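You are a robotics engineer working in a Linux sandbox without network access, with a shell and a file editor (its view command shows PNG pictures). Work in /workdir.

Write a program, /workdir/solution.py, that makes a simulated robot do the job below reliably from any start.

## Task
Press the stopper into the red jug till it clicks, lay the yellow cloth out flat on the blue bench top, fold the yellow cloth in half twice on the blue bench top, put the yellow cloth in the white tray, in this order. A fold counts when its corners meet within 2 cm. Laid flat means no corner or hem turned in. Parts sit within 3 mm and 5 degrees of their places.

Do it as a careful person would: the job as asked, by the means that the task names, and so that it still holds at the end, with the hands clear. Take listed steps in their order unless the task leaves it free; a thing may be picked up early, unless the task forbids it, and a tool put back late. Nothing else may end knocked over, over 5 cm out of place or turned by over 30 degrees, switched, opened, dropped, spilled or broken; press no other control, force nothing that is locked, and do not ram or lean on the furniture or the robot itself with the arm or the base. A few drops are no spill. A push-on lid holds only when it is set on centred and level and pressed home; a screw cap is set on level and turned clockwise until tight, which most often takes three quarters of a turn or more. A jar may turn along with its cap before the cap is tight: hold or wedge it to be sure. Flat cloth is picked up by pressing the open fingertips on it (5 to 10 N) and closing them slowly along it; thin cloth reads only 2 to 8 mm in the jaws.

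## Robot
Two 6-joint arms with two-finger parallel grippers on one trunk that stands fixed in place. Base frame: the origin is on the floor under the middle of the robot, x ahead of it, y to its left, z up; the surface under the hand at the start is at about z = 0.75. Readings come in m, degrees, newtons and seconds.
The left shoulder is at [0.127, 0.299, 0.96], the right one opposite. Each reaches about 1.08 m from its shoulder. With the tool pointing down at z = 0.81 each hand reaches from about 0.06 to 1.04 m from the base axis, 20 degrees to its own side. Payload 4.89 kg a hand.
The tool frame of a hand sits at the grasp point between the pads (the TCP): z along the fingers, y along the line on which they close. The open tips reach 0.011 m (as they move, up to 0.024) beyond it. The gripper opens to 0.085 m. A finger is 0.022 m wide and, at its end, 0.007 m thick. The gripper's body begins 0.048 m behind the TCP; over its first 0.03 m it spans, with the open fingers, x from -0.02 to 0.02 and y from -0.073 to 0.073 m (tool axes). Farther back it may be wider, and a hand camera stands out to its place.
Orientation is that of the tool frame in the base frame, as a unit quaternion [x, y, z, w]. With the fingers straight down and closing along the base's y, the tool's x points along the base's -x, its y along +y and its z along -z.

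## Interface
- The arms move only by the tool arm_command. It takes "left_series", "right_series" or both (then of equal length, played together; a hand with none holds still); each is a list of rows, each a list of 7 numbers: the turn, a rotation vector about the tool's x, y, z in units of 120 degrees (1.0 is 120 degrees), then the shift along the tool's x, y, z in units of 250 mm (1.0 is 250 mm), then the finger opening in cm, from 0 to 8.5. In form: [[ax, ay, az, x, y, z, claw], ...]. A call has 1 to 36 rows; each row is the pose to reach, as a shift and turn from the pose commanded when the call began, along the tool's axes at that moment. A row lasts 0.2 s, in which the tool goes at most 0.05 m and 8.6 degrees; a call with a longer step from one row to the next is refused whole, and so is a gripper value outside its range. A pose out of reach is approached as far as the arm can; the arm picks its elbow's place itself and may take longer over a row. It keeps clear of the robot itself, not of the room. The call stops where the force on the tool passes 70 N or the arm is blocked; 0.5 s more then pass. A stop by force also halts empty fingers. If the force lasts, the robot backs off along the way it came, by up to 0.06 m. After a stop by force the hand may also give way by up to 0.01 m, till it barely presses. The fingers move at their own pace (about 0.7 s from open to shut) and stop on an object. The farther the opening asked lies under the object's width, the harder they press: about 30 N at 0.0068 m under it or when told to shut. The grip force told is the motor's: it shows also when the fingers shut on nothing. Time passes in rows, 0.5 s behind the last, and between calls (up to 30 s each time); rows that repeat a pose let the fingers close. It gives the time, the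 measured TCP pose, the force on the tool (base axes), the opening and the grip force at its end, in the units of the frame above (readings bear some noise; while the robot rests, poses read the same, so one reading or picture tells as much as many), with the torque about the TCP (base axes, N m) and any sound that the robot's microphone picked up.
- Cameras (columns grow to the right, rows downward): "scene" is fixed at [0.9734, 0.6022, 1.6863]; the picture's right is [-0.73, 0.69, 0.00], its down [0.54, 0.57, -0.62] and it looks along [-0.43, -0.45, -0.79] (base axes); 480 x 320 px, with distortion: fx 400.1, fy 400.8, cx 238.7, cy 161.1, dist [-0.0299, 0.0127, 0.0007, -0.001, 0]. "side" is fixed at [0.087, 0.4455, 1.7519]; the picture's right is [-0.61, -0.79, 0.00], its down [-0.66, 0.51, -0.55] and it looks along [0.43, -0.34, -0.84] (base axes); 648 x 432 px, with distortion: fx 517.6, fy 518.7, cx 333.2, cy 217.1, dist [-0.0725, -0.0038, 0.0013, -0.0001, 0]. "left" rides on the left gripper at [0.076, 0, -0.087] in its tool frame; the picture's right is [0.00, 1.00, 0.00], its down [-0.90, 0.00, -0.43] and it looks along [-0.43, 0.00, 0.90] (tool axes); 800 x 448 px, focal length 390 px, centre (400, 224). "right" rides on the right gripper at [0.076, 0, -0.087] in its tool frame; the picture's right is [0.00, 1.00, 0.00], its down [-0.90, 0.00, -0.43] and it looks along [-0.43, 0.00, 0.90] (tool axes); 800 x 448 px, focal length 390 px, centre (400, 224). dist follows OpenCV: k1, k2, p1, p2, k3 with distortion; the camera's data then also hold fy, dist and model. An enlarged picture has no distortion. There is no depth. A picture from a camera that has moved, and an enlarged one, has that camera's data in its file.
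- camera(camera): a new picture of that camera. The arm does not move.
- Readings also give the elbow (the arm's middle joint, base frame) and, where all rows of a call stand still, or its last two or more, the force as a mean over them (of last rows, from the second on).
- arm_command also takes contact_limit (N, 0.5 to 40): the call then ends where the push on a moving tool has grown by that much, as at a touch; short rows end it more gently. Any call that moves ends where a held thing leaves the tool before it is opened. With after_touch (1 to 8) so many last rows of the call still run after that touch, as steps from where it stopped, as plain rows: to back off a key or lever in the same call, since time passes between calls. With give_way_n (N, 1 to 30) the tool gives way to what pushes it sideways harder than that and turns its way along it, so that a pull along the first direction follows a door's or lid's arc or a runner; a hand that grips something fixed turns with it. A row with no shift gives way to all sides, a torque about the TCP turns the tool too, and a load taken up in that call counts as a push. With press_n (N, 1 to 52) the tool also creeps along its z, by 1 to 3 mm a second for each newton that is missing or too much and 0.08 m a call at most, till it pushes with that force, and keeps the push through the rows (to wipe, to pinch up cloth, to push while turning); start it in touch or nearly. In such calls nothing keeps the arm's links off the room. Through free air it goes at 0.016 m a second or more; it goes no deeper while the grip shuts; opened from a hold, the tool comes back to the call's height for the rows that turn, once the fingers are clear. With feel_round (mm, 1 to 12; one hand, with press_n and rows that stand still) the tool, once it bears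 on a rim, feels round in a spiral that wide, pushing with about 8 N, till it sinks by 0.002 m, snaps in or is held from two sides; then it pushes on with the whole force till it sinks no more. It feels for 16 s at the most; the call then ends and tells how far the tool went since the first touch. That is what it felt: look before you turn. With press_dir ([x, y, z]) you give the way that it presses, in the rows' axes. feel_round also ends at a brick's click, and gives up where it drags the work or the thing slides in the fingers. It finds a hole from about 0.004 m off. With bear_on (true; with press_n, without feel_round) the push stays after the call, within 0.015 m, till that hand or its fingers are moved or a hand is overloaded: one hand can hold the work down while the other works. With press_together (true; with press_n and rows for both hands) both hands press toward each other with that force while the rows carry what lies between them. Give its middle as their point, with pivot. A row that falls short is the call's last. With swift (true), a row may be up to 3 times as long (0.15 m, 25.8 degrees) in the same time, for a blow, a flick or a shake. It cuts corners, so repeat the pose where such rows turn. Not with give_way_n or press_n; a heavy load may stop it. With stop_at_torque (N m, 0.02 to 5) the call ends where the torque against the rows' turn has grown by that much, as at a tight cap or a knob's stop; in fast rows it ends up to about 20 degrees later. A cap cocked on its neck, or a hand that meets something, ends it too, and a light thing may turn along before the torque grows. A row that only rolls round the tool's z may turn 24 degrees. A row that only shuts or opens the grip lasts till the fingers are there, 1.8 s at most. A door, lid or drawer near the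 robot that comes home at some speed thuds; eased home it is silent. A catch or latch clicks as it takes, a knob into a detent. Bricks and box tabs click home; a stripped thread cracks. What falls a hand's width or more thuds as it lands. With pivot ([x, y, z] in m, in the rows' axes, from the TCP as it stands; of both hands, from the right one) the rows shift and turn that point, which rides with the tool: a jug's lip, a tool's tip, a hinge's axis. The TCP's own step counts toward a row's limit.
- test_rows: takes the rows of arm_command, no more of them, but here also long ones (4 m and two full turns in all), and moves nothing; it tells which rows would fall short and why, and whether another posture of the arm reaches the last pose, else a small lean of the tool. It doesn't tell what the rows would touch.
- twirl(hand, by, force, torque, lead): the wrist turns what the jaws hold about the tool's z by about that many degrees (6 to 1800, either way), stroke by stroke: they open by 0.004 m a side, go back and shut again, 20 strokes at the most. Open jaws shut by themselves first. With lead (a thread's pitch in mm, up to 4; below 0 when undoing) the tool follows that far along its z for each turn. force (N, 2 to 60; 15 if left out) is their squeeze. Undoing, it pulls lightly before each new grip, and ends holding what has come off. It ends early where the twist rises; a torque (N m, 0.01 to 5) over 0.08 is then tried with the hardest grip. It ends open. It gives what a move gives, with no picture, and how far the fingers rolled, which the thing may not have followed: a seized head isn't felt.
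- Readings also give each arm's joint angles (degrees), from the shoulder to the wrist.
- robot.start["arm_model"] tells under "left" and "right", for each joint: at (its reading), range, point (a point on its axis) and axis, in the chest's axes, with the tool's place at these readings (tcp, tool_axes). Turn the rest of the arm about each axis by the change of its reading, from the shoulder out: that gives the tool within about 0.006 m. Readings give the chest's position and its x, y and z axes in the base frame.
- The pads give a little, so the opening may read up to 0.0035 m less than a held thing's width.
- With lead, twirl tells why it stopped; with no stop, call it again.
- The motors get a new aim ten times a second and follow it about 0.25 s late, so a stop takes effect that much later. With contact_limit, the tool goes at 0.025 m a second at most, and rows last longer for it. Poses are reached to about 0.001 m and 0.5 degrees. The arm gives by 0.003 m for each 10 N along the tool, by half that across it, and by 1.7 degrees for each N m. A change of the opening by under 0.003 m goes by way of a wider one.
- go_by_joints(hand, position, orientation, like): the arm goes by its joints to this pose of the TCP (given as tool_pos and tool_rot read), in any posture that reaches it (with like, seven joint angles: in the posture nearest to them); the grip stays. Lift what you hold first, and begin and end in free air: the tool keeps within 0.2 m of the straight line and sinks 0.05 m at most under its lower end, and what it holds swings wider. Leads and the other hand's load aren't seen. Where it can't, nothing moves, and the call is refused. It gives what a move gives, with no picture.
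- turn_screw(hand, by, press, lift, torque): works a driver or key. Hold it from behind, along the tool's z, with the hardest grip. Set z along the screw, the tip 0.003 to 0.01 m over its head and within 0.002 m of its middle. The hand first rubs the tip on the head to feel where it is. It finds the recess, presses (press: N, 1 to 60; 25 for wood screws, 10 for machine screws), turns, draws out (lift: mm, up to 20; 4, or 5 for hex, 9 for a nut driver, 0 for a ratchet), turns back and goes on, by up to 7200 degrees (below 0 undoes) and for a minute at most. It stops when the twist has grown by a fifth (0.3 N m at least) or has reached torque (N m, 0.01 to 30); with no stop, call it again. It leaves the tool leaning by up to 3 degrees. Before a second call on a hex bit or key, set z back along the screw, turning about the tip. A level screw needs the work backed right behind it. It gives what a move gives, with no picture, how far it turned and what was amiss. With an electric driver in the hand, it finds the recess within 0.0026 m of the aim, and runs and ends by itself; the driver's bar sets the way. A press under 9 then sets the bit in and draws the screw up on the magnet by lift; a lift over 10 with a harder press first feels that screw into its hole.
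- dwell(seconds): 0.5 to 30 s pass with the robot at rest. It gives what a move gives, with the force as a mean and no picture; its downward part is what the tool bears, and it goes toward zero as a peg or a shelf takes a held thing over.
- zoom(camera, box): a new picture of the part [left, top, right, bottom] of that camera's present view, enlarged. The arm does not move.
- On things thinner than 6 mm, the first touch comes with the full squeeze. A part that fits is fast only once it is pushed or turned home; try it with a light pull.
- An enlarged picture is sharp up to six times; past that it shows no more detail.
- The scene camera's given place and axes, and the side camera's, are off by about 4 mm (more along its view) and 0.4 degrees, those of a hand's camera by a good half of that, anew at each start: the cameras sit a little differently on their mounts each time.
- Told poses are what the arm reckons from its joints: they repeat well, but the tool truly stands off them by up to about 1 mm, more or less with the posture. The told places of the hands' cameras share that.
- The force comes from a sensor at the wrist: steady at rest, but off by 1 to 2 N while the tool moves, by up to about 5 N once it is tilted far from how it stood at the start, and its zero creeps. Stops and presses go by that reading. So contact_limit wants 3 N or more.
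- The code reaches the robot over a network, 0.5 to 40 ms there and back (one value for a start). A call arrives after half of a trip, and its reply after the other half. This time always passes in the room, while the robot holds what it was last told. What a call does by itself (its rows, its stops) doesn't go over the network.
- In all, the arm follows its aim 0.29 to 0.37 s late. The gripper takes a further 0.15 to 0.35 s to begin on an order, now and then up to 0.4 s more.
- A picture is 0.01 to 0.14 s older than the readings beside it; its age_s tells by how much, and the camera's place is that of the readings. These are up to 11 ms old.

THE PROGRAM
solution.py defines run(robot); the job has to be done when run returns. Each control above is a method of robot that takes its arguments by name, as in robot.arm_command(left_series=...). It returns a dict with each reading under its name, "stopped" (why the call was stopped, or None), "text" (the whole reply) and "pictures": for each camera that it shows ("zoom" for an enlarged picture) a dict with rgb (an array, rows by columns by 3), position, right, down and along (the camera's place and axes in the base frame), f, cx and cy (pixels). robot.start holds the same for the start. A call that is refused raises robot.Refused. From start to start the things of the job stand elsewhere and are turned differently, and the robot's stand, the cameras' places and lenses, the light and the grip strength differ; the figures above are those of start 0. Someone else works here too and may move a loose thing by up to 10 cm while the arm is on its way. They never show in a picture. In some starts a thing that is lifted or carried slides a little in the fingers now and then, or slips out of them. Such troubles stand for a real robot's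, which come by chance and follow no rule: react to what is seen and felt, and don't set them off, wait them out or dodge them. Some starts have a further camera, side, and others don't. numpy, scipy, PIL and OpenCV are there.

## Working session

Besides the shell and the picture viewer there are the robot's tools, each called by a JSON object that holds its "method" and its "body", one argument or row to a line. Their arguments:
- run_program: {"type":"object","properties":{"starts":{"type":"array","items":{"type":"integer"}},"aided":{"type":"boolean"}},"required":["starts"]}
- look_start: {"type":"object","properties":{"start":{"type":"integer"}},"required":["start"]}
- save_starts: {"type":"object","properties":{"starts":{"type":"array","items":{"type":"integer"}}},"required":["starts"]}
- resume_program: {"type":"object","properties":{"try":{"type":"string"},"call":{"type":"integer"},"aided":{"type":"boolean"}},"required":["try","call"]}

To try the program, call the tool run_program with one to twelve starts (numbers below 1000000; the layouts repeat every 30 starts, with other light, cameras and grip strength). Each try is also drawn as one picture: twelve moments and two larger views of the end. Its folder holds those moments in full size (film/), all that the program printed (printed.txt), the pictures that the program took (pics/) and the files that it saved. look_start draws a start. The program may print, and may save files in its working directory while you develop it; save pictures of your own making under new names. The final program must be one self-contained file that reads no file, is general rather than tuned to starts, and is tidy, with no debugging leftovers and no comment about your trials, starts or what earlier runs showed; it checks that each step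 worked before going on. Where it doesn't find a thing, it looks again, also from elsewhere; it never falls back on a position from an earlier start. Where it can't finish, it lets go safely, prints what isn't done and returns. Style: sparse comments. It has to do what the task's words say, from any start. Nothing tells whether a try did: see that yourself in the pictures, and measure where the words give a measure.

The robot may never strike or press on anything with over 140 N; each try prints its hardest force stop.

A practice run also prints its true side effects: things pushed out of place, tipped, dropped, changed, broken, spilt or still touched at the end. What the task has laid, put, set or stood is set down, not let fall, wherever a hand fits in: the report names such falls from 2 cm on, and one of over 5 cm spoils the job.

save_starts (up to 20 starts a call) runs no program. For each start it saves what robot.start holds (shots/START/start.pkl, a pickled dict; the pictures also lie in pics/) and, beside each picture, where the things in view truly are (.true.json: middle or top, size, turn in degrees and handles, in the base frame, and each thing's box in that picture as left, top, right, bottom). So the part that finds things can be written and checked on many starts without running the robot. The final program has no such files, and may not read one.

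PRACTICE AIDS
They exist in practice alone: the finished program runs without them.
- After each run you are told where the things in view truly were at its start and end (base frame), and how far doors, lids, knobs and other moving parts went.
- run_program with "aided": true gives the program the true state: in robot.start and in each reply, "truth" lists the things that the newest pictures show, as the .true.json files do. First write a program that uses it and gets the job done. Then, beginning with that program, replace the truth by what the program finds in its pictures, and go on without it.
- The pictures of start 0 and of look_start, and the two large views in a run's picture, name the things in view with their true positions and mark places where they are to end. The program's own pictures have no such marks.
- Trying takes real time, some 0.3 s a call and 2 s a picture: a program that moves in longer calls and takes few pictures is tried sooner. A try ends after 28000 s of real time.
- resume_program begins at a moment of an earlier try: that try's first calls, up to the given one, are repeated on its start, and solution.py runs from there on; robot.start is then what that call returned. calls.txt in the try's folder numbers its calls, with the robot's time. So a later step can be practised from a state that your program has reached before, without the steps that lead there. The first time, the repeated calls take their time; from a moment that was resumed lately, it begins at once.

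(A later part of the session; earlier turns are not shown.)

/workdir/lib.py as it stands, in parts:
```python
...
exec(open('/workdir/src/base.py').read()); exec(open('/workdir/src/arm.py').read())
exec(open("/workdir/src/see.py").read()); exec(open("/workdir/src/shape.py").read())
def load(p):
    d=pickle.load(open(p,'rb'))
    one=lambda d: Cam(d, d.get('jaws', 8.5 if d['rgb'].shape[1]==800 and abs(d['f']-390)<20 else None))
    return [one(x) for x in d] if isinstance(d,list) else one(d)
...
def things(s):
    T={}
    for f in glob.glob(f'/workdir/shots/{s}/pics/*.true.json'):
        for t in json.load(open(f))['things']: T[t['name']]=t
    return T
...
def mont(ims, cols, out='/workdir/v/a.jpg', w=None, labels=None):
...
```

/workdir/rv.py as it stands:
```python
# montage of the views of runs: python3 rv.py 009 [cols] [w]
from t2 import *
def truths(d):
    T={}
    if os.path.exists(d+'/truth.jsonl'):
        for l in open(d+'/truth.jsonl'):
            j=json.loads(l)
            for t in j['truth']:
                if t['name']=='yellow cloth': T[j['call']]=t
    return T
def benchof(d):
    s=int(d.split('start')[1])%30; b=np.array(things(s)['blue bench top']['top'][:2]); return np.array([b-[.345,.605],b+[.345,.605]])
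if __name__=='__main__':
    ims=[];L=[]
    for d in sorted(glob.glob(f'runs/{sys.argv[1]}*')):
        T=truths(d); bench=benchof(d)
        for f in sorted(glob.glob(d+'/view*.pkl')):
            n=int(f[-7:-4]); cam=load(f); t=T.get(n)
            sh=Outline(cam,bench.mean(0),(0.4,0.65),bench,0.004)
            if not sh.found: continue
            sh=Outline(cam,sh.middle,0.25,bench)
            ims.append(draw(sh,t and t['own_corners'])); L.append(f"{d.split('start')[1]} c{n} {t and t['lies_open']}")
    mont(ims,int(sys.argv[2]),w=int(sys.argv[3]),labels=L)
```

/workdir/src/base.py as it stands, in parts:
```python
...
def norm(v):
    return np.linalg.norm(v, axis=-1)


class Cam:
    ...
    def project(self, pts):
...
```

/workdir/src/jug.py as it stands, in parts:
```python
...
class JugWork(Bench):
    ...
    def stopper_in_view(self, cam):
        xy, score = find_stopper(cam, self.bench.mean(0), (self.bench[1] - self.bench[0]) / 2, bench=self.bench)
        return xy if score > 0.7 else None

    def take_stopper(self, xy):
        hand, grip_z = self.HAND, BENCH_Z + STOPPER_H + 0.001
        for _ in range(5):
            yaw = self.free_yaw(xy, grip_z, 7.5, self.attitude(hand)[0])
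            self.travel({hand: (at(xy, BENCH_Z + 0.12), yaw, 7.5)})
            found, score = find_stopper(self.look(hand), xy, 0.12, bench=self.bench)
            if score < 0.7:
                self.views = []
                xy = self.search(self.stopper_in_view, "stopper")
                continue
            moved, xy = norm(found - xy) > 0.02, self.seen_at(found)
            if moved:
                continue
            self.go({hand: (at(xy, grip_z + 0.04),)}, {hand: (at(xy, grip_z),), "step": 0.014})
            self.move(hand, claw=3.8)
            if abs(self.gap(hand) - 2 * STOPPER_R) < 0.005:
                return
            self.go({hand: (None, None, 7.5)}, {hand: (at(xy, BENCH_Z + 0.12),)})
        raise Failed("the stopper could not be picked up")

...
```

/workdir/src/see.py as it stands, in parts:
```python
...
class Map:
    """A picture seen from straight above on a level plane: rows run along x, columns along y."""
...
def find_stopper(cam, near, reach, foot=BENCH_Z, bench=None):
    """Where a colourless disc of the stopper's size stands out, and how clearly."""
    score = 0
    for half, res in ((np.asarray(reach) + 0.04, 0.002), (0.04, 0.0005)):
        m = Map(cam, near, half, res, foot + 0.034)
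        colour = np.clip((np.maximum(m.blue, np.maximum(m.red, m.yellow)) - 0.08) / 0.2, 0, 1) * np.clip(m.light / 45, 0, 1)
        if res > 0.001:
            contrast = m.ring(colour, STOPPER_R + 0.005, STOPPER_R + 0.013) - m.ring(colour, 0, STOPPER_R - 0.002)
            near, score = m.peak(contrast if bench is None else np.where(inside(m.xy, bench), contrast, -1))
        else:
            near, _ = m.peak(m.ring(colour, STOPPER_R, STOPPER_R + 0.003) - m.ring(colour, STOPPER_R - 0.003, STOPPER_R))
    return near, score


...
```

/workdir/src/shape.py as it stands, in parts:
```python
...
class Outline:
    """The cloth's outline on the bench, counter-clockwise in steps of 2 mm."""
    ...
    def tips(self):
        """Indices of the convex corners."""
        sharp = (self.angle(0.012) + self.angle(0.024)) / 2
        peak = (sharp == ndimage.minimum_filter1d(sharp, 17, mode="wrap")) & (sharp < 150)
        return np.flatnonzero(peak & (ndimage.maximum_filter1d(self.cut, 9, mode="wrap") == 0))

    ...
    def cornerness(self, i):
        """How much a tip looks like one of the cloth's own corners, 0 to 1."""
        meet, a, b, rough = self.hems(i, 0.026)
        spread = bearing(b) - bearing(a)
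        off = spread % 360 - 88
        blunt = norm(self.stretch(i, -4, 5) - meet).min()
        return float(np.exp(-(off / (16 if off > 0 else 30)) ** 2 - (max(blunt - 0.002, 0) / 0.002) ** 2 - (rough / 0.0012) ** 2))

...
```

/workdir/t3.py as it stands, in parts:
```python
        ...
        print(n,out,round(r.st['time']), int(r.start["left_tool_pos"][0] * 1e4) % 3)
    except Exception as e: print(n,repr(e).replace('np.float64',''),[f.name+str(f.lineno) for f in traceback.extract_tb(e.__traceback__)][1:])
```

{"method": "run_program", "body": {
  "starts": [3,5,6,8,10,13,15,16,17,18,19,21],
  "aided": true
}}

```text
start 3: the program ran to its end; ended at 298 s after 170 calls; force stops 0; side effects: none; picture: runs/013_start3/film.png
truly, at the start (base frame, m): small red jug middle [0.672, 0.066, 0.842], turned 89.0 degrees; small black stopper middle [0.701, 0.323, 0.77], turned -100.0 degrees; yellow cloth middle [0.805, 0.139, 0.772], its own corners [[0.71, 0.2, 0.751], [0.759, 0.05, 0.751], [0.747, 0.107, 0.787], [0.841, 0.222, 0.75]], 26% lying open; blue bench top top [0.825, -0.07, 0.75], turned -90.0 degrees; tray top [0.695, -0.39, 0.754], turned -90.0 degrees; white tray middle [0.695, -0.39, 0.766], turned -90.0 degrees
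truly, at the end (base frame, m): small red jug middle [0.545, 0.453, 0.842], turned 89.0 degrees; small black stopper middle [0.546, 0.465, 0.931], turned -101.0 degrees; yellow cloth middle [0.65, -0.035, 0.753], its own corners [[0.781, -0.141, 0.753], [0.581, -0.145, 0.751], [0.488, 0.116, 0.774], [0.783, 0.128, 0.751]], 88% lying open; blue bench top top [0.825, -0.07, 0.75], turned -90.0 degrees; tray top [0.695, -0.39, 0.754], turned -90.0 degrees; white tray middle [0.695, -0.39, 0.766], turned -90.0 degrees

start 5: the program ran to its end; ended at 15 s after 18 calls; force stops 0; side effects: none; picture: runs/013_start5/film.png
truly, at the start (base frame, m): small red jug middle [0.678, 0.033, 0.842], turned 25.0 degrees; small black stopper middle [0.772, 0.427, 0.77], turned 173.0 degrees; yellow cloth middle [0.845, 0.186, 0.77], its own corners [[0.754, 0.198, 0.764], [0.827, 0.108, 0.755], [0.825, 0.097, 0.758], [0.858, 0.249, 0.75]], 24% lying open; blue bench top top [0.825, -0.07, 0.75], turned -90.0 degrees; tray top [0.695, -0.39, 0.754], turned -90.0 degrees; white tray middle [0.695, -0.39, 0.766], turned -90.0 degrees
truly, at the end (base frame, m): small red jug middle [0.678, 0.033, 0.842], turned 25.0 degrees; small black stopper middle [0.772, 0.427, 0.77], turned 173.0 degrees; yellow cloth middle [0.845, 0.186, 0.77], its own corners [[0.754, 0.198, 0.764], [0.827, 0.108, 0.755], [0.825, 0.097, 0.758], [0.858, 0.249, 0.75]], 24% lying open; blue bench top top [0.825, -0.07, 0.75], turned -90.0 degrees; tray top [0.695, -0.39, 0.754], turned -90.0 degrees
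EXC

start 6: the program ran to its end; ended at 311 s after 171 calls; force stops 0; side effects: none; picture: runs/013_start6/film.png
truly, at the start (base frame, m): small red jug middle [0.669, 0.186, 0.842], turned -144.0 degrees; small black stopper middle [0.664, 0.318, 0.77], turned 68.0 degrees; yellow cloth middle [0.877, 0.183, 0.767], its own corners [[0.78, 0.223, 0.751], [0.859, 0.107, 0.751], [0.866, 0.068, 0.78], [0.949, 0.268, 0.751]], 33% lying open; blue bench top top [0.875, -0.07, 0.75], turned -90.0 degrees; tray top [0.745, -0.39, 0.754], turned -90.0 degrees
truly, at the end (base frame, m): small red jug middle [0.599, 0.472, 0.842], turned -144.0 degrees; small black stopper middle [0.59, 0.465, 0.931], turned 75.0 degrees; yellow cloth middle [0.635, -0.03, 0.755], its own corners [[0.614, -0.247, 0.756], [0.653, -0.062, 0.757], [0.568, 0.189, 0.751], [0.766, -0.008, 0.752]], 62% lying open; blue bench top top [0.875, -0.07, 0.75], turned -90.0 degrees; tray top [0.745, -0.39, 0.754], turned -90.0 degrees; white tray middle [0.745, -0.39, 0.766], turned -90.0 degrees

start 8: the program ran to its end; ended at 311 s after 180 calls; force stops 0; side effects: none; picture: runs/013_start8/film.png
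truly, at the start (base frame, m): small red jug middle [0.782, 0.146, 0.842], turned -175.0 degrees; small black stopper middle [0.782, 0.469, 0.77], turned 87.0 degrees; yellow cloth middle [0.901, 0.272, 0.77], its own corners [[0.805, 0.299, 0.753], [0.844, 0.18, 0.769], [0.933, 0.147, 0.751], [0.923, 0.368, 0.751]], 31% lying open; blue bench top top [0.875, 0.03, 0.75], turned -90.0 degrees; tray top [0.745, -0.29, 0.754], turned -90.0 degrees; white tray middle [0.745, -0.29, 0.766], turned -90.0 degrees
truly, at the end (base frame, m): small red jug middle [0.602, 0.565, 0.842], turned -175.0 degrees; small black stopper middle [0.591, 0.564, 0.931], turned 93.0 degrees; yellow cloth middle [0.681, 0.079, 0.756], its own corners [[0.563, -0.067, 0.751], [0.57, 0.214, 0.751], [0.707, -0.005, 0.751], [0.845, 0.027, 0.751]], 58% lying open; blue bench top top [0.875, 0.03, 0.75], turned -90.0 degrees; tray top [0.745, -0.29, 0.754], turned -90.0 degrees; white tray middle [0.745, -0.29, 0.766], turned -90.0 degrees

start 10: the program ran to its end; ended at 305 s after 178 calls; force stops 0; side effects: none; picture: runs/013_start10/film.png
truly, at the start (base frame, m): small red jug middle [0.387, 0.04, 0.842], turned -145.0 degrees; small black stopper middle [0.505, 0.129, 0.77], turned 48.0 degrees; yellow cloth middle [0.722, 0.178, 0.77], its own corners [[0.624, 0.197, 0.759], [0.664, 0.112, 0.751], [0.753, 0.042, 0.751], [0.742, 0.261, 0.751]], 31% lying open; blue bench top top [0.675, -0.12, 0.75], turned -90.0 degrees; tray top [0.545, -0.44, 0.754], turned -90.0 degrees; white tray middle [0.545, -0.44, 0.766], turned -90.0 degrees
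truly, at the end (base frame, m): small red jug middle [0.404, 0.421, 0.842], turned -145.0 degrees; small black stopper middle [0.394, 0.415, 0.931], turned 48.0 degrees; yellow cloth middle [0.627, -0.005, 0.752], its own corners [[0.465, -0.165, 0.752], [0.792, -0.161, 0.751], [0.781, 0.169, 0.759], [0.475, 0.136, 0.767]], 96% lying open; blue bench top top [0.675, -0.12, 0.75], turned -90.0 degrees; tray top [0.545, -0.44, 0.754], turned -90.0 degrees; white tray middle [0.545, -0.44, 0.766], turned -90.0 degrees

start 13: the program ran to its end; ended at 311 s after 172 calls; force stops 0; side effects: none; picture: runs/013_start13/film.png
truly, at the start (base frame, m): small red jug middle [0.574, 0.218, 0.842], turned 7.0 degrees; small black stopper middle [0.514, 0.374, 0.77], turned -74.0 degrees; yellow cloth middle [0.812, 0.237, 0.771], its own corners [[0.742, 0.281, 0.782], [0.783, 0.172, 0.751], [0.766, 0.178, 0.765], [0.862, 0.353, 0.751]], 25% lying open; blue bench top top [0.775, -0.02, 0.75], turned -90.0 degrees; tray top [0.645, -0.34, 0.754], turned -90.0 degrees
truly, at the end (base frame, m): small red jug middle [0.485, 0.498, 0.842], turned 8.0 degrees; small black stopper middle [0.497, 0.499, 0.931], turned -78.0 degrees; yellow cloth middle [0.639, 0.056, 0.752], its own corners [[0.488, -0.111, 0.768], [0.468, 0.207, 0.751], [0.762, 0.221, 0.751], [0.803, -0.086, 0.762]], 96% lying open; blue bench top top [0.775, -0.02, 0.75], turned -90.0 degrees; tray top [0.645, -0.34, 0.754], turned -90.0 degrees; white tray middle [0.645, -0.34, 0.766], turned -90.0 degrees

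start 15: the program ran to its end; ended at 309 s after 174 calls; force stops 0; side effects: none; picture: runs/013_start15/film.png
truly, at the start (base frame, m): small red jug middle [0.5, 0.064, 0.842], turned 174.0 degrees; small black stopper middle [0.44, 0.225, 0.77], turned -104.0 degrees; yellow cloth middle [0.69, 0.204, 0.771], its own corners [[0.597, 0.206, 0.771], [0.691, 0.122, 0.751], [0.67, 0.119, 0.775], [0.699, 0.304, 0.751]], 24% lying open; blue bench top top [0.675, -0.07, 0.75], turned -90.0 degrees; tray top [0.545, -0.39, 0.754], turned -90.0 degrees; white tray middle [0.545, -0.39, 0.766], turned -90.0 degrees
truly, at the end (base frame, m): small red jug middle [0.408, 0.469, 0.842], turned 174.0 degrees; small black stopper middle [0.396, 0.471, 0.931], turned -102.0 degrees; yellow cloth middle [0.668, 0.102, 0.759], its own corners [[0.793, 0.106, 0.76], [0.523, 0.127, 0.768], [0.717, 0.197, 0.751], [0.752, 0.083, 0.751]], 38% lying open; blue bench top top [0.675, -0.07, 0.75], turned -90.0 degrees; tray top [0.545, -0.39, 0.754], turned -90.0 degrees; white tray middle [0.545, -0.39, 0.766], turned -90.0 degrees

start 16: the program ran to its end; ended at 307 s after 174 calls; force stops 0; side effects: none; picture: runs/013_start16/film.png
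truly, at the start (base frame, m): small red jug middle [0.525, 0.279, 0.842], turned 145.0 degrees; small black stopper middle [0.503, 0.412, 0.77], turned 169.0 degrees; yellow cloth middle [0.703, 0.271, 0.769], its own corners [[0.608, 0.301, 0.773], [0.67, 0.209, 0.751], [0.713, 0.127, 0.751], [0.728, 0.355, 0.751]], 33% lying open; blue bench top top [0.725, -0.02, 0.75], turned -90.0 degrees; tray top [0.595, -0.34, 0.754], turned -90.0 degrees; white tray middle [0.595, -0.34, 0.766], turned -90.0 degrees
truly, at the end (base frame, m): small red jug middle [0.448, 0.512, 0.842], turned 145.0 degrees; small black stopper middle [0.438, 0.519, 0.931], turned 169.0 degrees; yellow cloth middle [0.628, 0.028, 0.756], its own corners [[0.72, -0.144, 0.751], [0.796, 0.166, 0.759], [0.522, 0.186, 0.758], [0.477, -0.091, 0.751]], 72% lying open; blue bench top top [0.725, -0.02, 0.75], turned -90.0 degrees; tray top [0.595, -0.34, 0.754], turned -90.0 degrees; white tray middle [0.595, -0.34, 0.766], turned -90.0 degrees

start 17: the program ran to its end; ended at 308 s after 170 calls; force stops 0; side effects: none; picture: runs/013_start17/film.png
truly, at the start (base frame, m): small red jug middle [0.593, 0.063, 0.842], turned -152.0 degrees; small black stopper middle [0.642, 0.365, 0.77], turned 130.0 degrees; yellow cloth middle [0.825, 0.196, 0.771], its own corners [[0.734, 0.172, 0.772], [0.835, 0.097, 0.751], [0.791, 0.121, 0.788], [0.788, 0.278, 0.75]], 22% lying open; blue bench top top [0.825, -0.07, 0.75], turned -90.0 degrees; tray top [0.695, -0.39, 0.754], turned -90.0 degrees; white tray middle [0.695, -0.39, 0.766], turned -90.0 degrees
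truly, at the end (base frame, m): small red jug middle [0.551, 0.471, 0.842], turned -152.0 degrees; small black stopper middle [0.541, 0.465, 0.931], turned 128.0 degrees; yellow cloth middle [0.624, -0.028, 0.752], its own corners [[0.749, -0.199, 0.751], [0.758, 0.126, 0.754], [0.481, 0.134, 0.77], [0.461, -0.177, 0.754]], 91% lying open; blue bench top top [0.825, -0.07, 0.75], turned -90.0 degrees; tray top [0.695, -0.39, 0.754], turned -90.0 degrees; white tray middle [0.695, -0.39, 0.766], turned -90.0 degrees

start 18: the program ran to its end; ended at 326 s after 176 calls; force stops 0; side effects: none; picture: runs/013_start18/film.png
truly, at the start (base frame, m): small red jug middle [0.64, 0.224, 0.842], turned -153.0 degrees; small black stopper middle [0.708, 0.438, 0.77], turned 81.0 degrees; yellow cloth middle [0.849, 0.342, 0.77], its own corners [[0.754, 0.339, 0.775], [0.835, 0.229, 0.757], [0.815, 0.272, 0.757], [0.84, 0.452, 0.751]], 25% lying open; blue bench top top [0.825, 0.03, 0.75], turned -90.0 degrees; tray top [0.695, -0.29, 0.754], turned -90.0 degrees; white tray middle [0.695, -0.29, 0.766], turned -90.0 degrees
truly, at the end (base frame, m): small red jug middle [0.555, 0.571, 0.842], turned -153.0 degrees; small black stopper middle [0.544, 0.565, 0.931], turned 80.0 degrees; yellow cloth middle [0.536, 0.089, 0.758], its own corners [[0.494, 0.317, 0.761], [0.541, 0.057, 0.751], [0.486, -0.111, 0.781], [0.664, 0.095, 0.751]], 40% lying open; blue bench top top [0.825, 0.03, 0.75], turned -90.0 degrees; tray top [0.695, -0.29, 0.754], turned -90.0 degrees; white tray middle [0.695, -0.29, 0.766], turned -90.0 degrees

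start 19: the program ran to its end; ended at 281 s after 168 calls; force stops 0; side effects: none; picture: runs/013_start19/film.png
truly, at the start (base frame, m): small red jug middle [0.427, 0.024, 0.842], turned -112.0 degrees; small black stopper middle [0.42, 0.237, 0.77], turned -11.0 degrees; yellow cloth middle [0.637, 0.179, 0.768], its own corners [[0.521, 0.22, 0.76], [0.586, 0.091, 0.751], [0.636, 0.052, 0.752], [0.662, 0.251, 0.751]], 32% lying open; blue bench top top [0.675, -0.07, 0.75], turned -90.0 degrees; tray top [0.545, -0.39, 0.754], turned -90.0 degrees
truly, at the end (base frame, m): small red jug middle [0.397, 0.48, 0.842], turned -112.0 degrees; small black stopper middle [0.393, 0.469, 0.931], turned -18.0 degrees; yellow cloth middle [0.624, -0.003, 0.753], its own corners [[0.549, -0.171, 0.752], [0.754, -0.107, 0.751], [0.692, 0.169, 0.751], [0.523, 0.112, 0.756]], 83% lying open; blue bench top top [0.675, -0.07, 0.75], turned -90.0 degrees; tray top [0.545, -0.39, 0.754], turned -90.0 degrees; white tray middle [0.545, -0.39, 0.766], turned -90.0 degrees

start 21: the program ran to its end; ended at 314 s after 171 calls; force stops 0; side effects: none; picture: runs/013_start21/film.png
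truly, at the start (base frame, m): small red jug middle [0.533, 0.198, 0.842], turned 8.0 degrees; small black stopper middle [0.697, 0.394, 0.77], turned 121.0 degrees; yellow cloth middle [0.81, 0.225, 0.77], its own corners [[0.727, 0.273, 0.76], [0.728, 0.157, 0.767], [0.799, 0.073, 0.753], [0.86, 0.32, 0.751]], 32% lying open; blue bench top top [0.775, -0.02, 0.75], turned -90.0 degrees; tray top [0.645, -0.34, 0.754], turned -90.0 degrees; white tray middle [0.645, -0.34, 0.766], turned -90.0 degrees
truly, at the end (base frame, m): small red jug middle [0.48, 0.52, 0.842], turned 8.0 degrees; small black stopper middle [0.491, 0.522, 0.931], turned 122.0 degrees; yellow cloth middle [0.607, 0.034, 0.753], its own corners [[0.506, -0.128, 0.753], [0.474, 0.155, 0.751], [0.745, 0.206, 0.751], [0.77, -0.123, 0.753]], 82% lying open; blue bench top top [0.775, -0.02, 0.75], turned -90.0 degrees; tray top [0.645, -0.34, 0.754], turned -90.0 degrees; white tray middle [0.645, -0.34, 0.766], turned -90.0 degrees
```

```bash
cd /workdir; tail -20 runs/013_start5/log.txt | cut -c1-250; python3 rv.py 013 9 215; cat t2.py | head -40
```

```text
      c8 camera {'camera': 'left'}
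      c9 camera {'camera': 'right'}
      c10 t9.3 {} l:7 p[0.6998 0.3741 1.2   ] a[ -0. -22.   0.] f[-0.1 -0.2  0. ] g0.0852 0.1 r:7 p[ 0.6603 -0.1795  1.1996] a[  0. -22.  -0.] f[ 0.8 -0.3  0.6] g0.0852 0.1 
      c11 camera {'camera': 'left'}
      c12 camera {'camera': 'right'}
      c13 t12.1 {} l:9 p[0.52   0.1496 1.1993] a[ -0. -22.   0.] f[ 0.1 -0.4  0.1] g0.0852 0.1 r:9 p[ 0.5197 -0.1995  1.2007] a[  0. -22.  -0.] f[ 0.6 -0.7  0.4] g0.0852 0.1 
      c14 camera {'camera': 'left'}
      c15 camera {'camera': 'right'}
      c16 t14.5 {} l:6 p[0.6695 0.2028 1.201 ] a[ -0. -22.   0.] f[-0.1 -0.2  0.4] g0.0852 0.1 r:6 p[ 0.6687 -0.2209  1.1995] a[ -0. -22.   0.] f[ 0.5 -0.5 -0.1] g0.0852 0.1 
      c17 camera {'camera': 'left'}
      c18 camera {'camera': 'right'}
Traceback (most recent call last):
  File "solution.py", line 972, in run
    try: f(robot)
         ~^^^^^^^
  File "solution.py", line 992, in run
    s = b.search(b.stopper_in_view, "stopper")
  File "solution.py", line 607, in search
    raise Failed(f"the {what} was not found")
<run_path>.Failed: the stopper was not found
from lib import *
import time
def draw(sh, truth=None):
    im=np.ascontiguousarray(sh.map.rgb.clip(0,255).astype(np.uint8))
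    c=lambda p: tuple(int(round(v)) for v in sh.map.cell(p)[::-1])
    for p in sh.points: cv2.circle(im,c(p),0,(255,255,255))
    for i in sh.tips():
        k=sh.cornerness(i); cv2.circle(im,c(sh.points[i]),5,(0,int(255*k),255-int(255*k)),1); cv2.putText(im,f"{k:.1f}",c(sh.points[i]-0.02*sh.inward(i)),0,0.4,(255,255,255))
    for p in truth or []: cv2.drawMarker(im,c(np.array(p[:2])),(255,0,255),cv2.MARKER_CROSS,8)
    return im
if __name__=='__main__':
    ims=[]
    for s in (0,1,9,11):
        cam=load(f'runs/005_start{s}/a.pkl'); T=things(s); b=np.array(T['blue bench top']['top'][:2]); bench=np.array([b-[.345,.605],b+[.345,.605]])
        t=time.time(); sh=Outline(cam,T['yellow cloth']['centre'],0.2,bench); print(time.time()-t, sh.area, sh.whole)
        ims.append(draw(sh,T['yellow cloth']['own_corners']))
    mont(ims,2,w=550)
```

View /workdir/v/a.jpg

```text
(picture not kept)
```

```bash
cd /workdir && cat > t5.py <<'E'
from rv import *
import re
rows=[]
for d in sorted(glob.glob(f'runs/{sys.argv[1]}*')):
    T=truths(d); cur=None; prev=None
    for l in open(d+'/log.txt'):
        m=re.match(r'\[(\S+) \S+ c(\d+)\] (\S+) (.*)',l)
        if not m: continue
        c,k,rest=int(m[2]),m[3],m[4].replace('np.float64','').replace('the held thing','HT')
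        if k=='VAR': cur=dict(run=d[14:],var=rest,prev=prev,c0=c)
        elif k=='view':
            o=T[c]['lies_open'] if c in T else None
            if cur: cur.update(c=c,open=o); rows.append(cur)
            prev=o; cur=None
        elif cur is not None and k in('pinched','lifted','taut','spread'): cur[k]=rest
for r in sorted(rows,key=lambda r:r['var']):
    if r['prev'] and r['prev']>0.68:
        print(r['var'].ljust(22),r['run'].rjust(3),r['c'],r['prev'],'->',r['open'],r.get('spread','')[-24:],r.get('lifted','')[:50],r.get('taut','')[:11])
E
python3 t5.py 013
```

```text
0.006 0 0.003 0.03      13 136 0.85 -> 0.77 ] 0.49 0.92 [True, True] [(0.0015, 43.0), (0.0024, 12.7)] None True 0.2491
0.006 0 0.003 0.03      13 154 0.77 -> 0.66 ] 0.56 0.1 [True, False] [(0.002, 42.7), (0.0024, 7.3)] None True 0.2445
0.006 0 0.003 0.03      21 135 0.87 -> 0.33  0.03 0.65 [False, True] [(0.002, 31.6), (0.0, 26.2)] stopped in row 3 (rig False 0.256
0.006 30 0.003 0.0      19 95 0.77 -> 0.79 ] 0.89 0.94 [True, True] [(0.002, 33.9), (0.0015, 33.4)] None True 0.2488
0.006 30 0.003 0.03     17 170 0.87 -> 0.91 ] 0.38 0.73 [True, True] [(0.002, 11.1), (0.0032, 10.4)] None True 0.2452
0.006 30 0.018 0.0      16 174 0.88 -> 0.72  0.46 0.16 [True, False] [(0.002, 22.8), (0.0017, 23.1)] None True 0.2594
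0.006 30 0.018 0.0       3 98 0.92 -> 0.92 ] 0.69 0.34 [True, True] [(0.0029, 12.2), (0.0036, 10.5)] None True 0.2496
0.006 30 0.018 0.0       3 134 0.8 -> 0.73  0.44 0.02 [True, False] [(0.0021, 8.2), (0.0025, 7.1)] None True 0.2763
0.006 30 0.018 0.03      8 106 0.96 -> 0.31 ] 0.92 0.91 [True, True] [(0.0, 26.6), (0.0019, 12.2)] stopped in row 3 (le False 0.264
0.01 0 0.003 0.0        10 178 0.82 -> 0.96 ] 0.69 0.49 [True, True] [(0.0012, 34.2), (0.0021, 1.5)] None True 0.2748
0.01 0 0.003 0.03       15 97 0.7 -> 0.95 4] 0.81 0.8 [True, True] [(0.0019, 10.4), (0.0015, 13.7)] None True 0.2766
0.01 0 0.003 0.03        3 152 0.73 -> 0.76  0.16 0.0 [False, False] [(0.0025, 5.9), (0.0029, 9.6)] None True 0.2759
0.01 0 0.018 0.0        16 137 0.76 -> 0.72 ] 0.78 0.45 [True, True] [(0.0017, 22.5), (0.002, 23.0)] None True 0.2579
0.01 0 0.018 0.03       16 156 0.72 -> 0.88 ] 0.48 0.94 [True, True] [(0.002, 22.3), (0.0017, 23.0)] None True 0.2758
0.01 0 0.018 0.03       19 114 0.79 -> 0.83 8] 0.66 0.4 [True, True] [(0.0015, 9.2), (0.0013, 33.4)] None True 0.2786
0.01 30 0.003 0.03      17 116 0.73 -> 0.88 ] 0.76 0.0 [True, False] [(0.0015, 42.1), (0.0015, 13.5)] None True 0.2734
0.01 30 0.018 0.0       17 134 0.88 -> 0.84 ] 0.79 0.93 [True, True] [(0.0015, 41.8), (0.0015, 41.5)] None True 0.2438
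0.01 30 0.018 0.03      10 124 0.83 -> 0.42  0.62 0.29 [True, False] [(0.0023, 5.8), (0.0021, 12.4)] None False 0.273
0.01 30 0.018 0.03      21 116 0.69 -> 0.87 ] 0.93 0.0 [True, False] [(0.0015, 32.1), (0.002, 6.8)] None True 0.2329
0.01 30 0.018 0.03       3 170 0.76 -> 0.88 ] 0.57 0.0 [True, False] [(0.0025, 4.7), (0.0021, 5.1)] None True 0.2030
0.015 0 0.003 0.0       19 132 0.83 -> 0.84 ] 0.48 0.73 [True, True] [(0.002, 34.1), (0.002, 33.9)] None True 0.2447
0.015 0 0.003 0.03      19 150 0.84 -> 0.85 ] 0.92 0.0 [True, False] [(0.0025, 7.5), (0.002, 13.8)] None True 0.2314
0.015 0 0.018 0.03      10 106 0.84 -> 0.83 ] 0.75 0.73 [True, True] [(0.0021, 33.8), (0.0021, 33.9)] None True 0.2442
0.015 0 0.018 0.03      17 152 0.84 -> 0.87  0.05 0.64 [False, True] [(0.0024, 5.4), (0.0024, 13.9)] None True 0.2651
0.015 30 0.003 0.03     19 168 0.85 -> 0.83 ] 0.81 0.96 [True, True] [(0.002, 33.9), (0.0073, 15.9)] None True 0.2494
0.015 30 0.018 0.0      21 77 0.82 -> 0.33 ] 0.92 0.0 [True, False] [(0.0024, 8.8), (0.0, 26.2)] stopped in row 3 (rig False 0.273
0.015 30 0.018 0.0       3 116 0.92 -> 0.8 ] 0.31 0.88 [True, True] [(0.0025, 10.7), (0.0025, 45.0)] None True 0.2583
0.015 30 0.018 0.03     15 118 0.95 -> 0.33  0.21 0.85 [False, True] [(0.0, 32.4), (0.0019, 14.5)] None False 0.274
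```

```bash
cd /workdir && ls runs/013_start5/pics | head -30; cat > t6.py <<'E'
from rv import *
d='runs/013_start5'
def pic(p):
    j=json.load(open(p[:-4]+'.json')); j['rgb']=cv2.imread(p)[:,:,::-1]; return j
fs=sorted(glob.glob(d+'/pics/*.png'))
print(open(fs[3][:-4]+'.json').read()[:600])
mont([cv2.imread(f)[:,:,::-1] for f in fs[2:8]],3,w=560,labels=[os.path.basename(f) for f in fs[2:8]])
E
python3 t6.py; grep -c . runs/013_start10/truth.jsonl; tail -1 runs/013_start10/truth.jsonl | python3 -c "
import sys,json
for t in json.loads(sys.stdin.read())['truth']:
    if 'cloth' in t['name']: print(t)"
```

```text
000_left.json
000_left.png
000_right.json
000_right.png
000_scene.json
000_scene.png
000_side.json
000_side.png
002_left.json
002_left.png
003_right.json
003_right.png
005_left.json
005_left.png
006_right.json
006_right.png
009_left.json
009_left.png
010_right.json
010_right.png
012_left.json
012_left.png
013_right.json
013_right.png
016_left.json
016_left.png
017_right.json
017_right.png
019_left.json
019_left.png
{"position": [0.7675, 1.2255, 2.1598], "right": [-0.9989, 0.0477, 0.0], "down": [0.0352, 0.7366, -0.6754], "along": [-0.0322, -0.6746, -0.7375], "f": 554.8, "cx": 333.2, "cy": 217.1, "fy": 556.0, "dist": [-0.0725, -0.0038, 0.0013, -0.0001, 0], "model": "radial", "age_s": 0.1}
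178
{'name': 'yellow cloth', 'centre': [0.627, -0.005, 0.752], 'corners': [[0.792, -0.161, 0.751], [0.781, 0.169, 0.759], [0.463, 0.129, 0.762], [0.465, -0.165, 0.752]], 'top_z': 0.77, 'own_corners': [[0.465, -0.165, 0.752], [0.792, -0.161, 0.751], [0.781, 0.169, 0.759], [0.475, 0.136, 0.767]], 'lies_open': 0.96}
```

View /workdir/v/a.jpg

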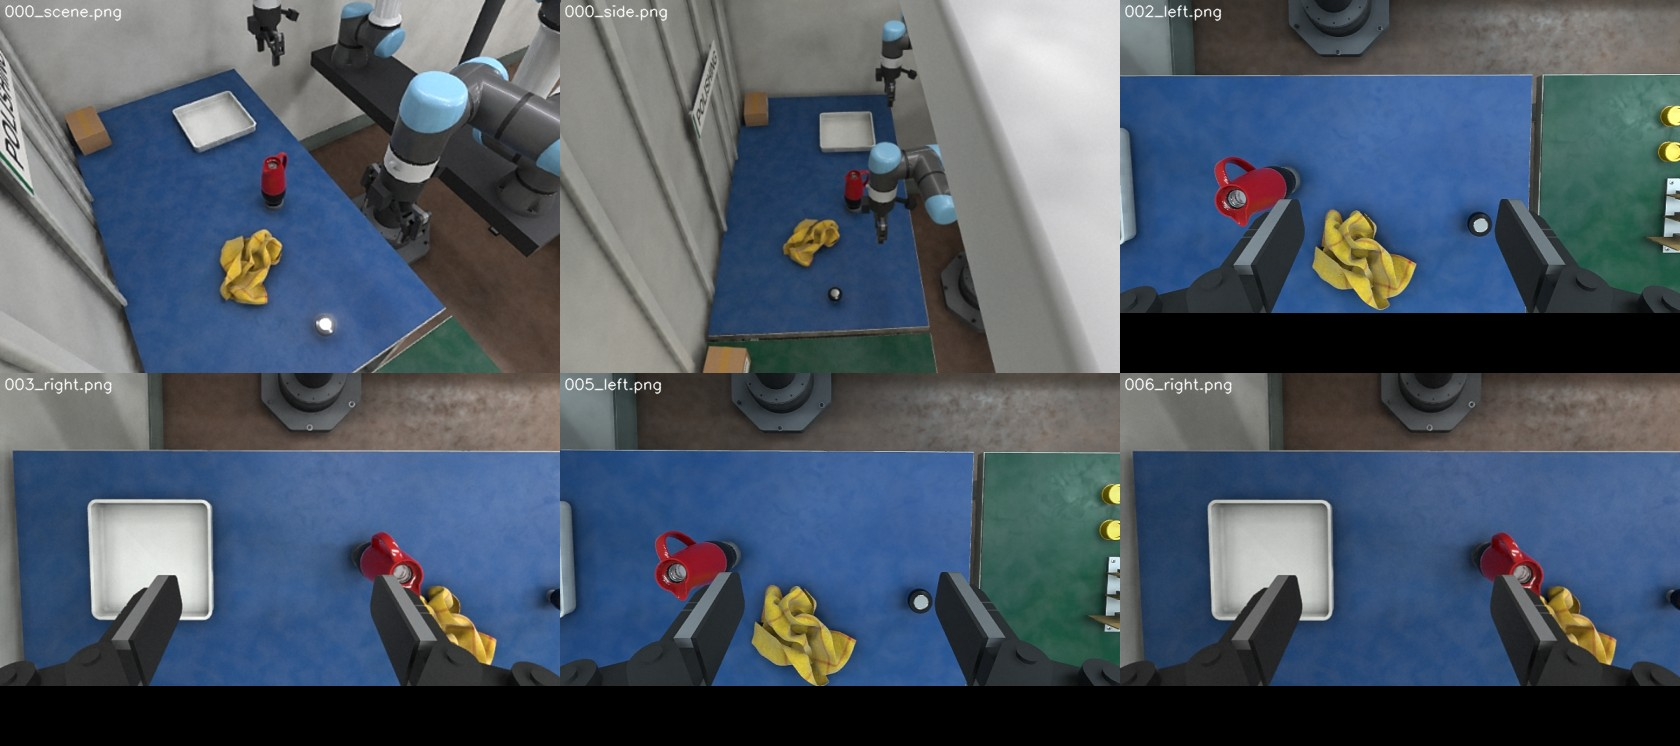

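```bash
cd /workdir && cat > t6.py <<'E'
from rv import *
d='runs/013_start5'
def pic(p):
    j=json.load(open(p[:-4]+'.json')); j['rgb']=cv2.imread(p)[:,:,::-1]; return j
fs=sorted(glob.glob(d+'/pics/*.png'))
bench=benchof(d); ims=[]
for f in fs:
    if 'right' in f: continue
    cam=Cam(pic(f),8.5 if 'left' in f else None)
    print(f[-14:],find_stopper(cam,bench.mean(0),(bench[1]-bench[0])/2,bench=bench), cam.project([.772,.427,.78]))
    m=Map(cam,(.772,.427),0.07,0.0007,0.784); im=m.rgb.astype(np.uint8); im[~m.seen]//=2; ims.append(im)
mont(ims,9)
E
python3 t6.py
```

```text
s/000_left.png (array([0.771, 0.424]), 0.6133143901824951) [437.377 245.559]
/000_scene.png (array([0.765, 0.43 ]), 0.9483744502067566) [275.806 278.858]
s/000_side.png (array([0.777, 0.433]), 0.8221592307090759) [317.561 339.139]
s/002_left.png (array([ 0.714, -0.053]), 0.5694042444229126) [512.922 320.791]
s/005_left.png (array([ 0.715, -0.054]), 0.5452651977539062) [513.59  326.209]
s/009_left.png (array([0.77 , 0.423]), 0.6084496974945068) [418.82  406.259]
s/012_left.png (array([0.771, 0.422]), 0.6568058729171753) [438.269 279.587]
s/016_left.png (array([0.766, 0.004]), 0.4422076940536499) [598.08  406.731]
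s/019_left.png (array([ 0.703, -0.028]), 0.4044286608695984) [562.129 300.949]
```

View /workdir/v/a.jpg

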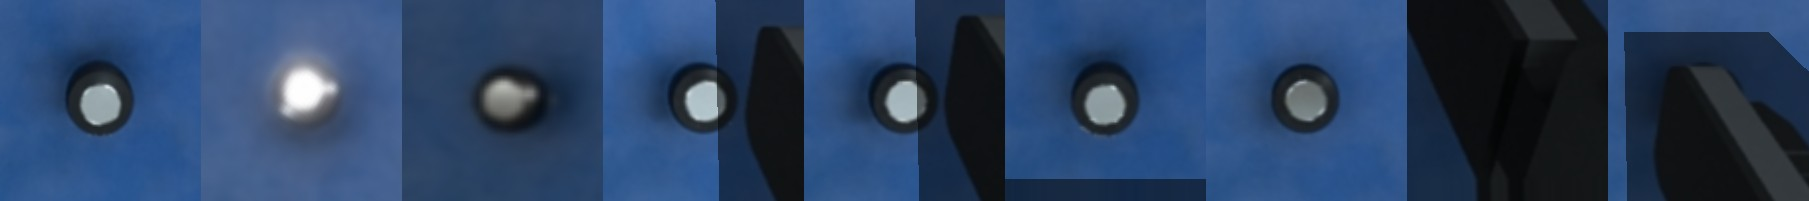

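```bash
cd /workdir && python3 - <<'E'
s=open('src/see.py').read()
s=s.replace("""        colour = np.clip((np.maximum(m.blue, np.maximum(m.red, m.yellow)) - 0.08) / 0.2, 0, 1) * np.clip(m.light / 45, 0, 1)
""","""        level = np.median(np.r_[m.blue[m.seen & (m.blue > 0.14)], 0.3])
        colour = np.maximum(m.blue / level, np.maximum(m.red, m.yellow) / 0.3)
        colour = np.clip((colour - 0.4) / 0.4, 0, 1) * np.clip(m.light / 45, 0, 1)
""")
open('src/see.py','w').write(s)
E
cat > t6.py <<'E'
from rv import *
def pic(p):
    j=json.load(open(p[:-4]+'.json')); j['rgb']=cv2.imread(p)[:,:,::-1]; return j
for d in sorted(glob.glob('runs/01[23]*')):
    bench=benchof(d); s=int(d.split('start')[1])%30; t=np.array(things(s)['small black stopper'].get('middle') or things(s)['small black stopper']['centre'])
    out=[]
    for f in sorted(glob.glob(d+'/pics/00[0-3]*.png')):
        cam=Cam(pic(f),8.5 if 'left' in f or 'right' in f else None)
        xy,sc=find_stopper(cam,bench.mean(0),(bench[1]-bench[0])/2,bench=bench)
        out.append(f"{f.split('/')[-1][2:6]}:{'T' if norm(xy-t[:2])<0.02 else 'f'}{sc:.2f}")
    print(d[5:].ljust(12),*out)
E
python3 t6.py
```

```text
012_start0   0_le:T0.97 0_ri:f0.51 0_sc:T0.85 0_si:f0.87 2_le:T0.97 3_ri:f0.51
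012_start1   0_le:f0.32 0_ri:f0.64 0_sc:T0.79 0_si:T0.76 2_le:T0.96 3_ri:f0.56
012_start11  0_le:T0.99 0_ri:f0.60 0_sc:T0.88 0_si:T0.93 2_le:T0.95 3_ri:f0.73
012_start12  0_le:T0.99 0_ri:f0.55 0_sc:T0.74 0_si:T0.92 2_le:T0.99 3_ri:f0.60
012_start2   0_le:T0.98 0_ri:f0.67 0_sc:T0.90 0_si:T0.82 2_le:T0.96 3_ri:T0.87
012_start22  0_le:f0.32 0_ri:f0.51 0_sc:T0.83 0_si:T0.90 2_le:T0.96 3_ri:T0.93
012_start4   0_le:T0.97 0_ri:f0.67 0_sc:T0.85 0_si:T0.85 2_le:T0.97 3_ri:f0.53
012_start7   0_le:T0.96 0_ri:f0.51 0_sc:T0.90 0_si:T0.91 2_le:f0.52 3_ri:f0.66
013_start10  0_le:f0.32 0_ri:f0.57 0_sc:T0.83 0_si:f0.89 2_le:T0.96 3_ri:T0.96
013_start13  0_le:T0.98 0_ri:f0.75 0_sc:T0.86 0_si:T0.87 2_le:T0.87 3_ri:f0.74
013_start15  0_le:T0.95 0_ri:f0.74 0_sc:T0.89 0_si:T0.92 2_le:T0.95 3_ri:T0.94
013_start16  0_le:T0.92 0_ri:f0.61 0_sc:T0.83 0_si:T0.79 2_le:T0.96 3_ri:f0.65
013_start17  0_le:T0.94 0_ri:f0.78 0_sc:T0.88 0_si:T0.82 2_le:T0.96 3_ri:T0.90
013_start18  0_le:T0.95 0_ri:f0.69 0_sc:T0.95 0_si:T0.91 2_le:f0.67 3_ri:f0.70
013_start19  0_le:T0.56 0_ri:f0.51 0_sc:T0.88 0_si:T0.92 2_le:T0.94 3_ri:T0.94
013_start21  0_le:T0.93 0_ri:f0.58 0_sc:T0.86 0_si:T0.90 2_le:T0.96 3_ri:f0.67
013_start3   0_le:T0.98 0_ri:f0.54 0_sc:T0.90 0_si:T0.87 2_le:T0.93 3_ri:T0.94
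013_start5   0_le:T0.94 0_ri:f0.61 0_sc:T0.96 0_si:T0.90 2_le:f0.58 3_ri:f0.51
013_start6   0_le:T0.97 0_ri:f0.63 0_sc:T0.85 0_si:f0.72 2_le:T0.96 3_ri:f0.73
013_start8   0_le:f0.78 0_ri:f0.51 0_sc:f0.90 0_si:T0.93 2_le:f0.52 3_ri:f0.51
```

```bash
cd /workdir && sed -i 's/return xy if score > 0.7 else None/return xy if score > 0.82 else None/; s/if score < 0.7:/if score < 0.8:/' src/jug.py && cat > ds.py <<'E'
# dataset of outlines with truth
from rv import *
def views(pat='runs/0*'):
    for d in sorted(glob.glob(pat)):
        fs=sorted(glob.glob(d+'/view*.pkl'))
        if not fs: continue
        T=truths(d); bench=benchof(d)
        for f in fs:
            n=int(f[-7:-4]); t=T.get(n)
            if not t: continue
            cam=load(f)
            sh=Outline(cam,t['centre'],0.27,bench)
            if sh.found: yield d[5:],n,sh,t,cam
if __name__=='__main__':
    P=[];N=[]
    for d,n,sh,t,cam in views():
        C=np.array(t['own_corners'])
        for i in sh.tips():
            dist=norm(C[:,:2]-sh.points[i]); k=dist.argmin()
            m=Map(cam,sh.points[i],0.04,0.0008,0.752)
            rec=(sh.cornerness(i),dist[k],C[k,2],m.rgb.clip(0,255).astype(np.uint8),d,n)
            (P if dist[k]<0.009 else N).append(rec)
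    pickle.dump((P,N),open('v/tips.pkl','wb'))
    print(len(P),len(N))
    for th in (0.05,0.1,0.3,0.5,0.7): print(th,np.mean([p[0]>th for p in P]),np.mean([p[0]>th for p in N]))
    P=sorted(P,key=lambda r:r[0]); N=sorted(N,key=lambda r:-r[0])
    sel=P[:150:3]+N[:50]
    mont([r[3] for r in sel],17,labels=[f"{r[0]:.1f} {r[1]*1000:.0f} {(r[2]-.75)*1000:.0f}" for r in sel])
E
time python3 ds.py
```

```text
332 723
0.05 0.7771084337349398 0.3941908713692946
0.1 0.75 0.326417704011065
0.3 0.6385542168674698 0.21853388658367912
0.5 0.4879518072289157 0.1590594744121715
0.7 0.37349397590361444 0.0995850622406639
real	0m12.998s
user	0m12.043s
sys	0m1.285s
```

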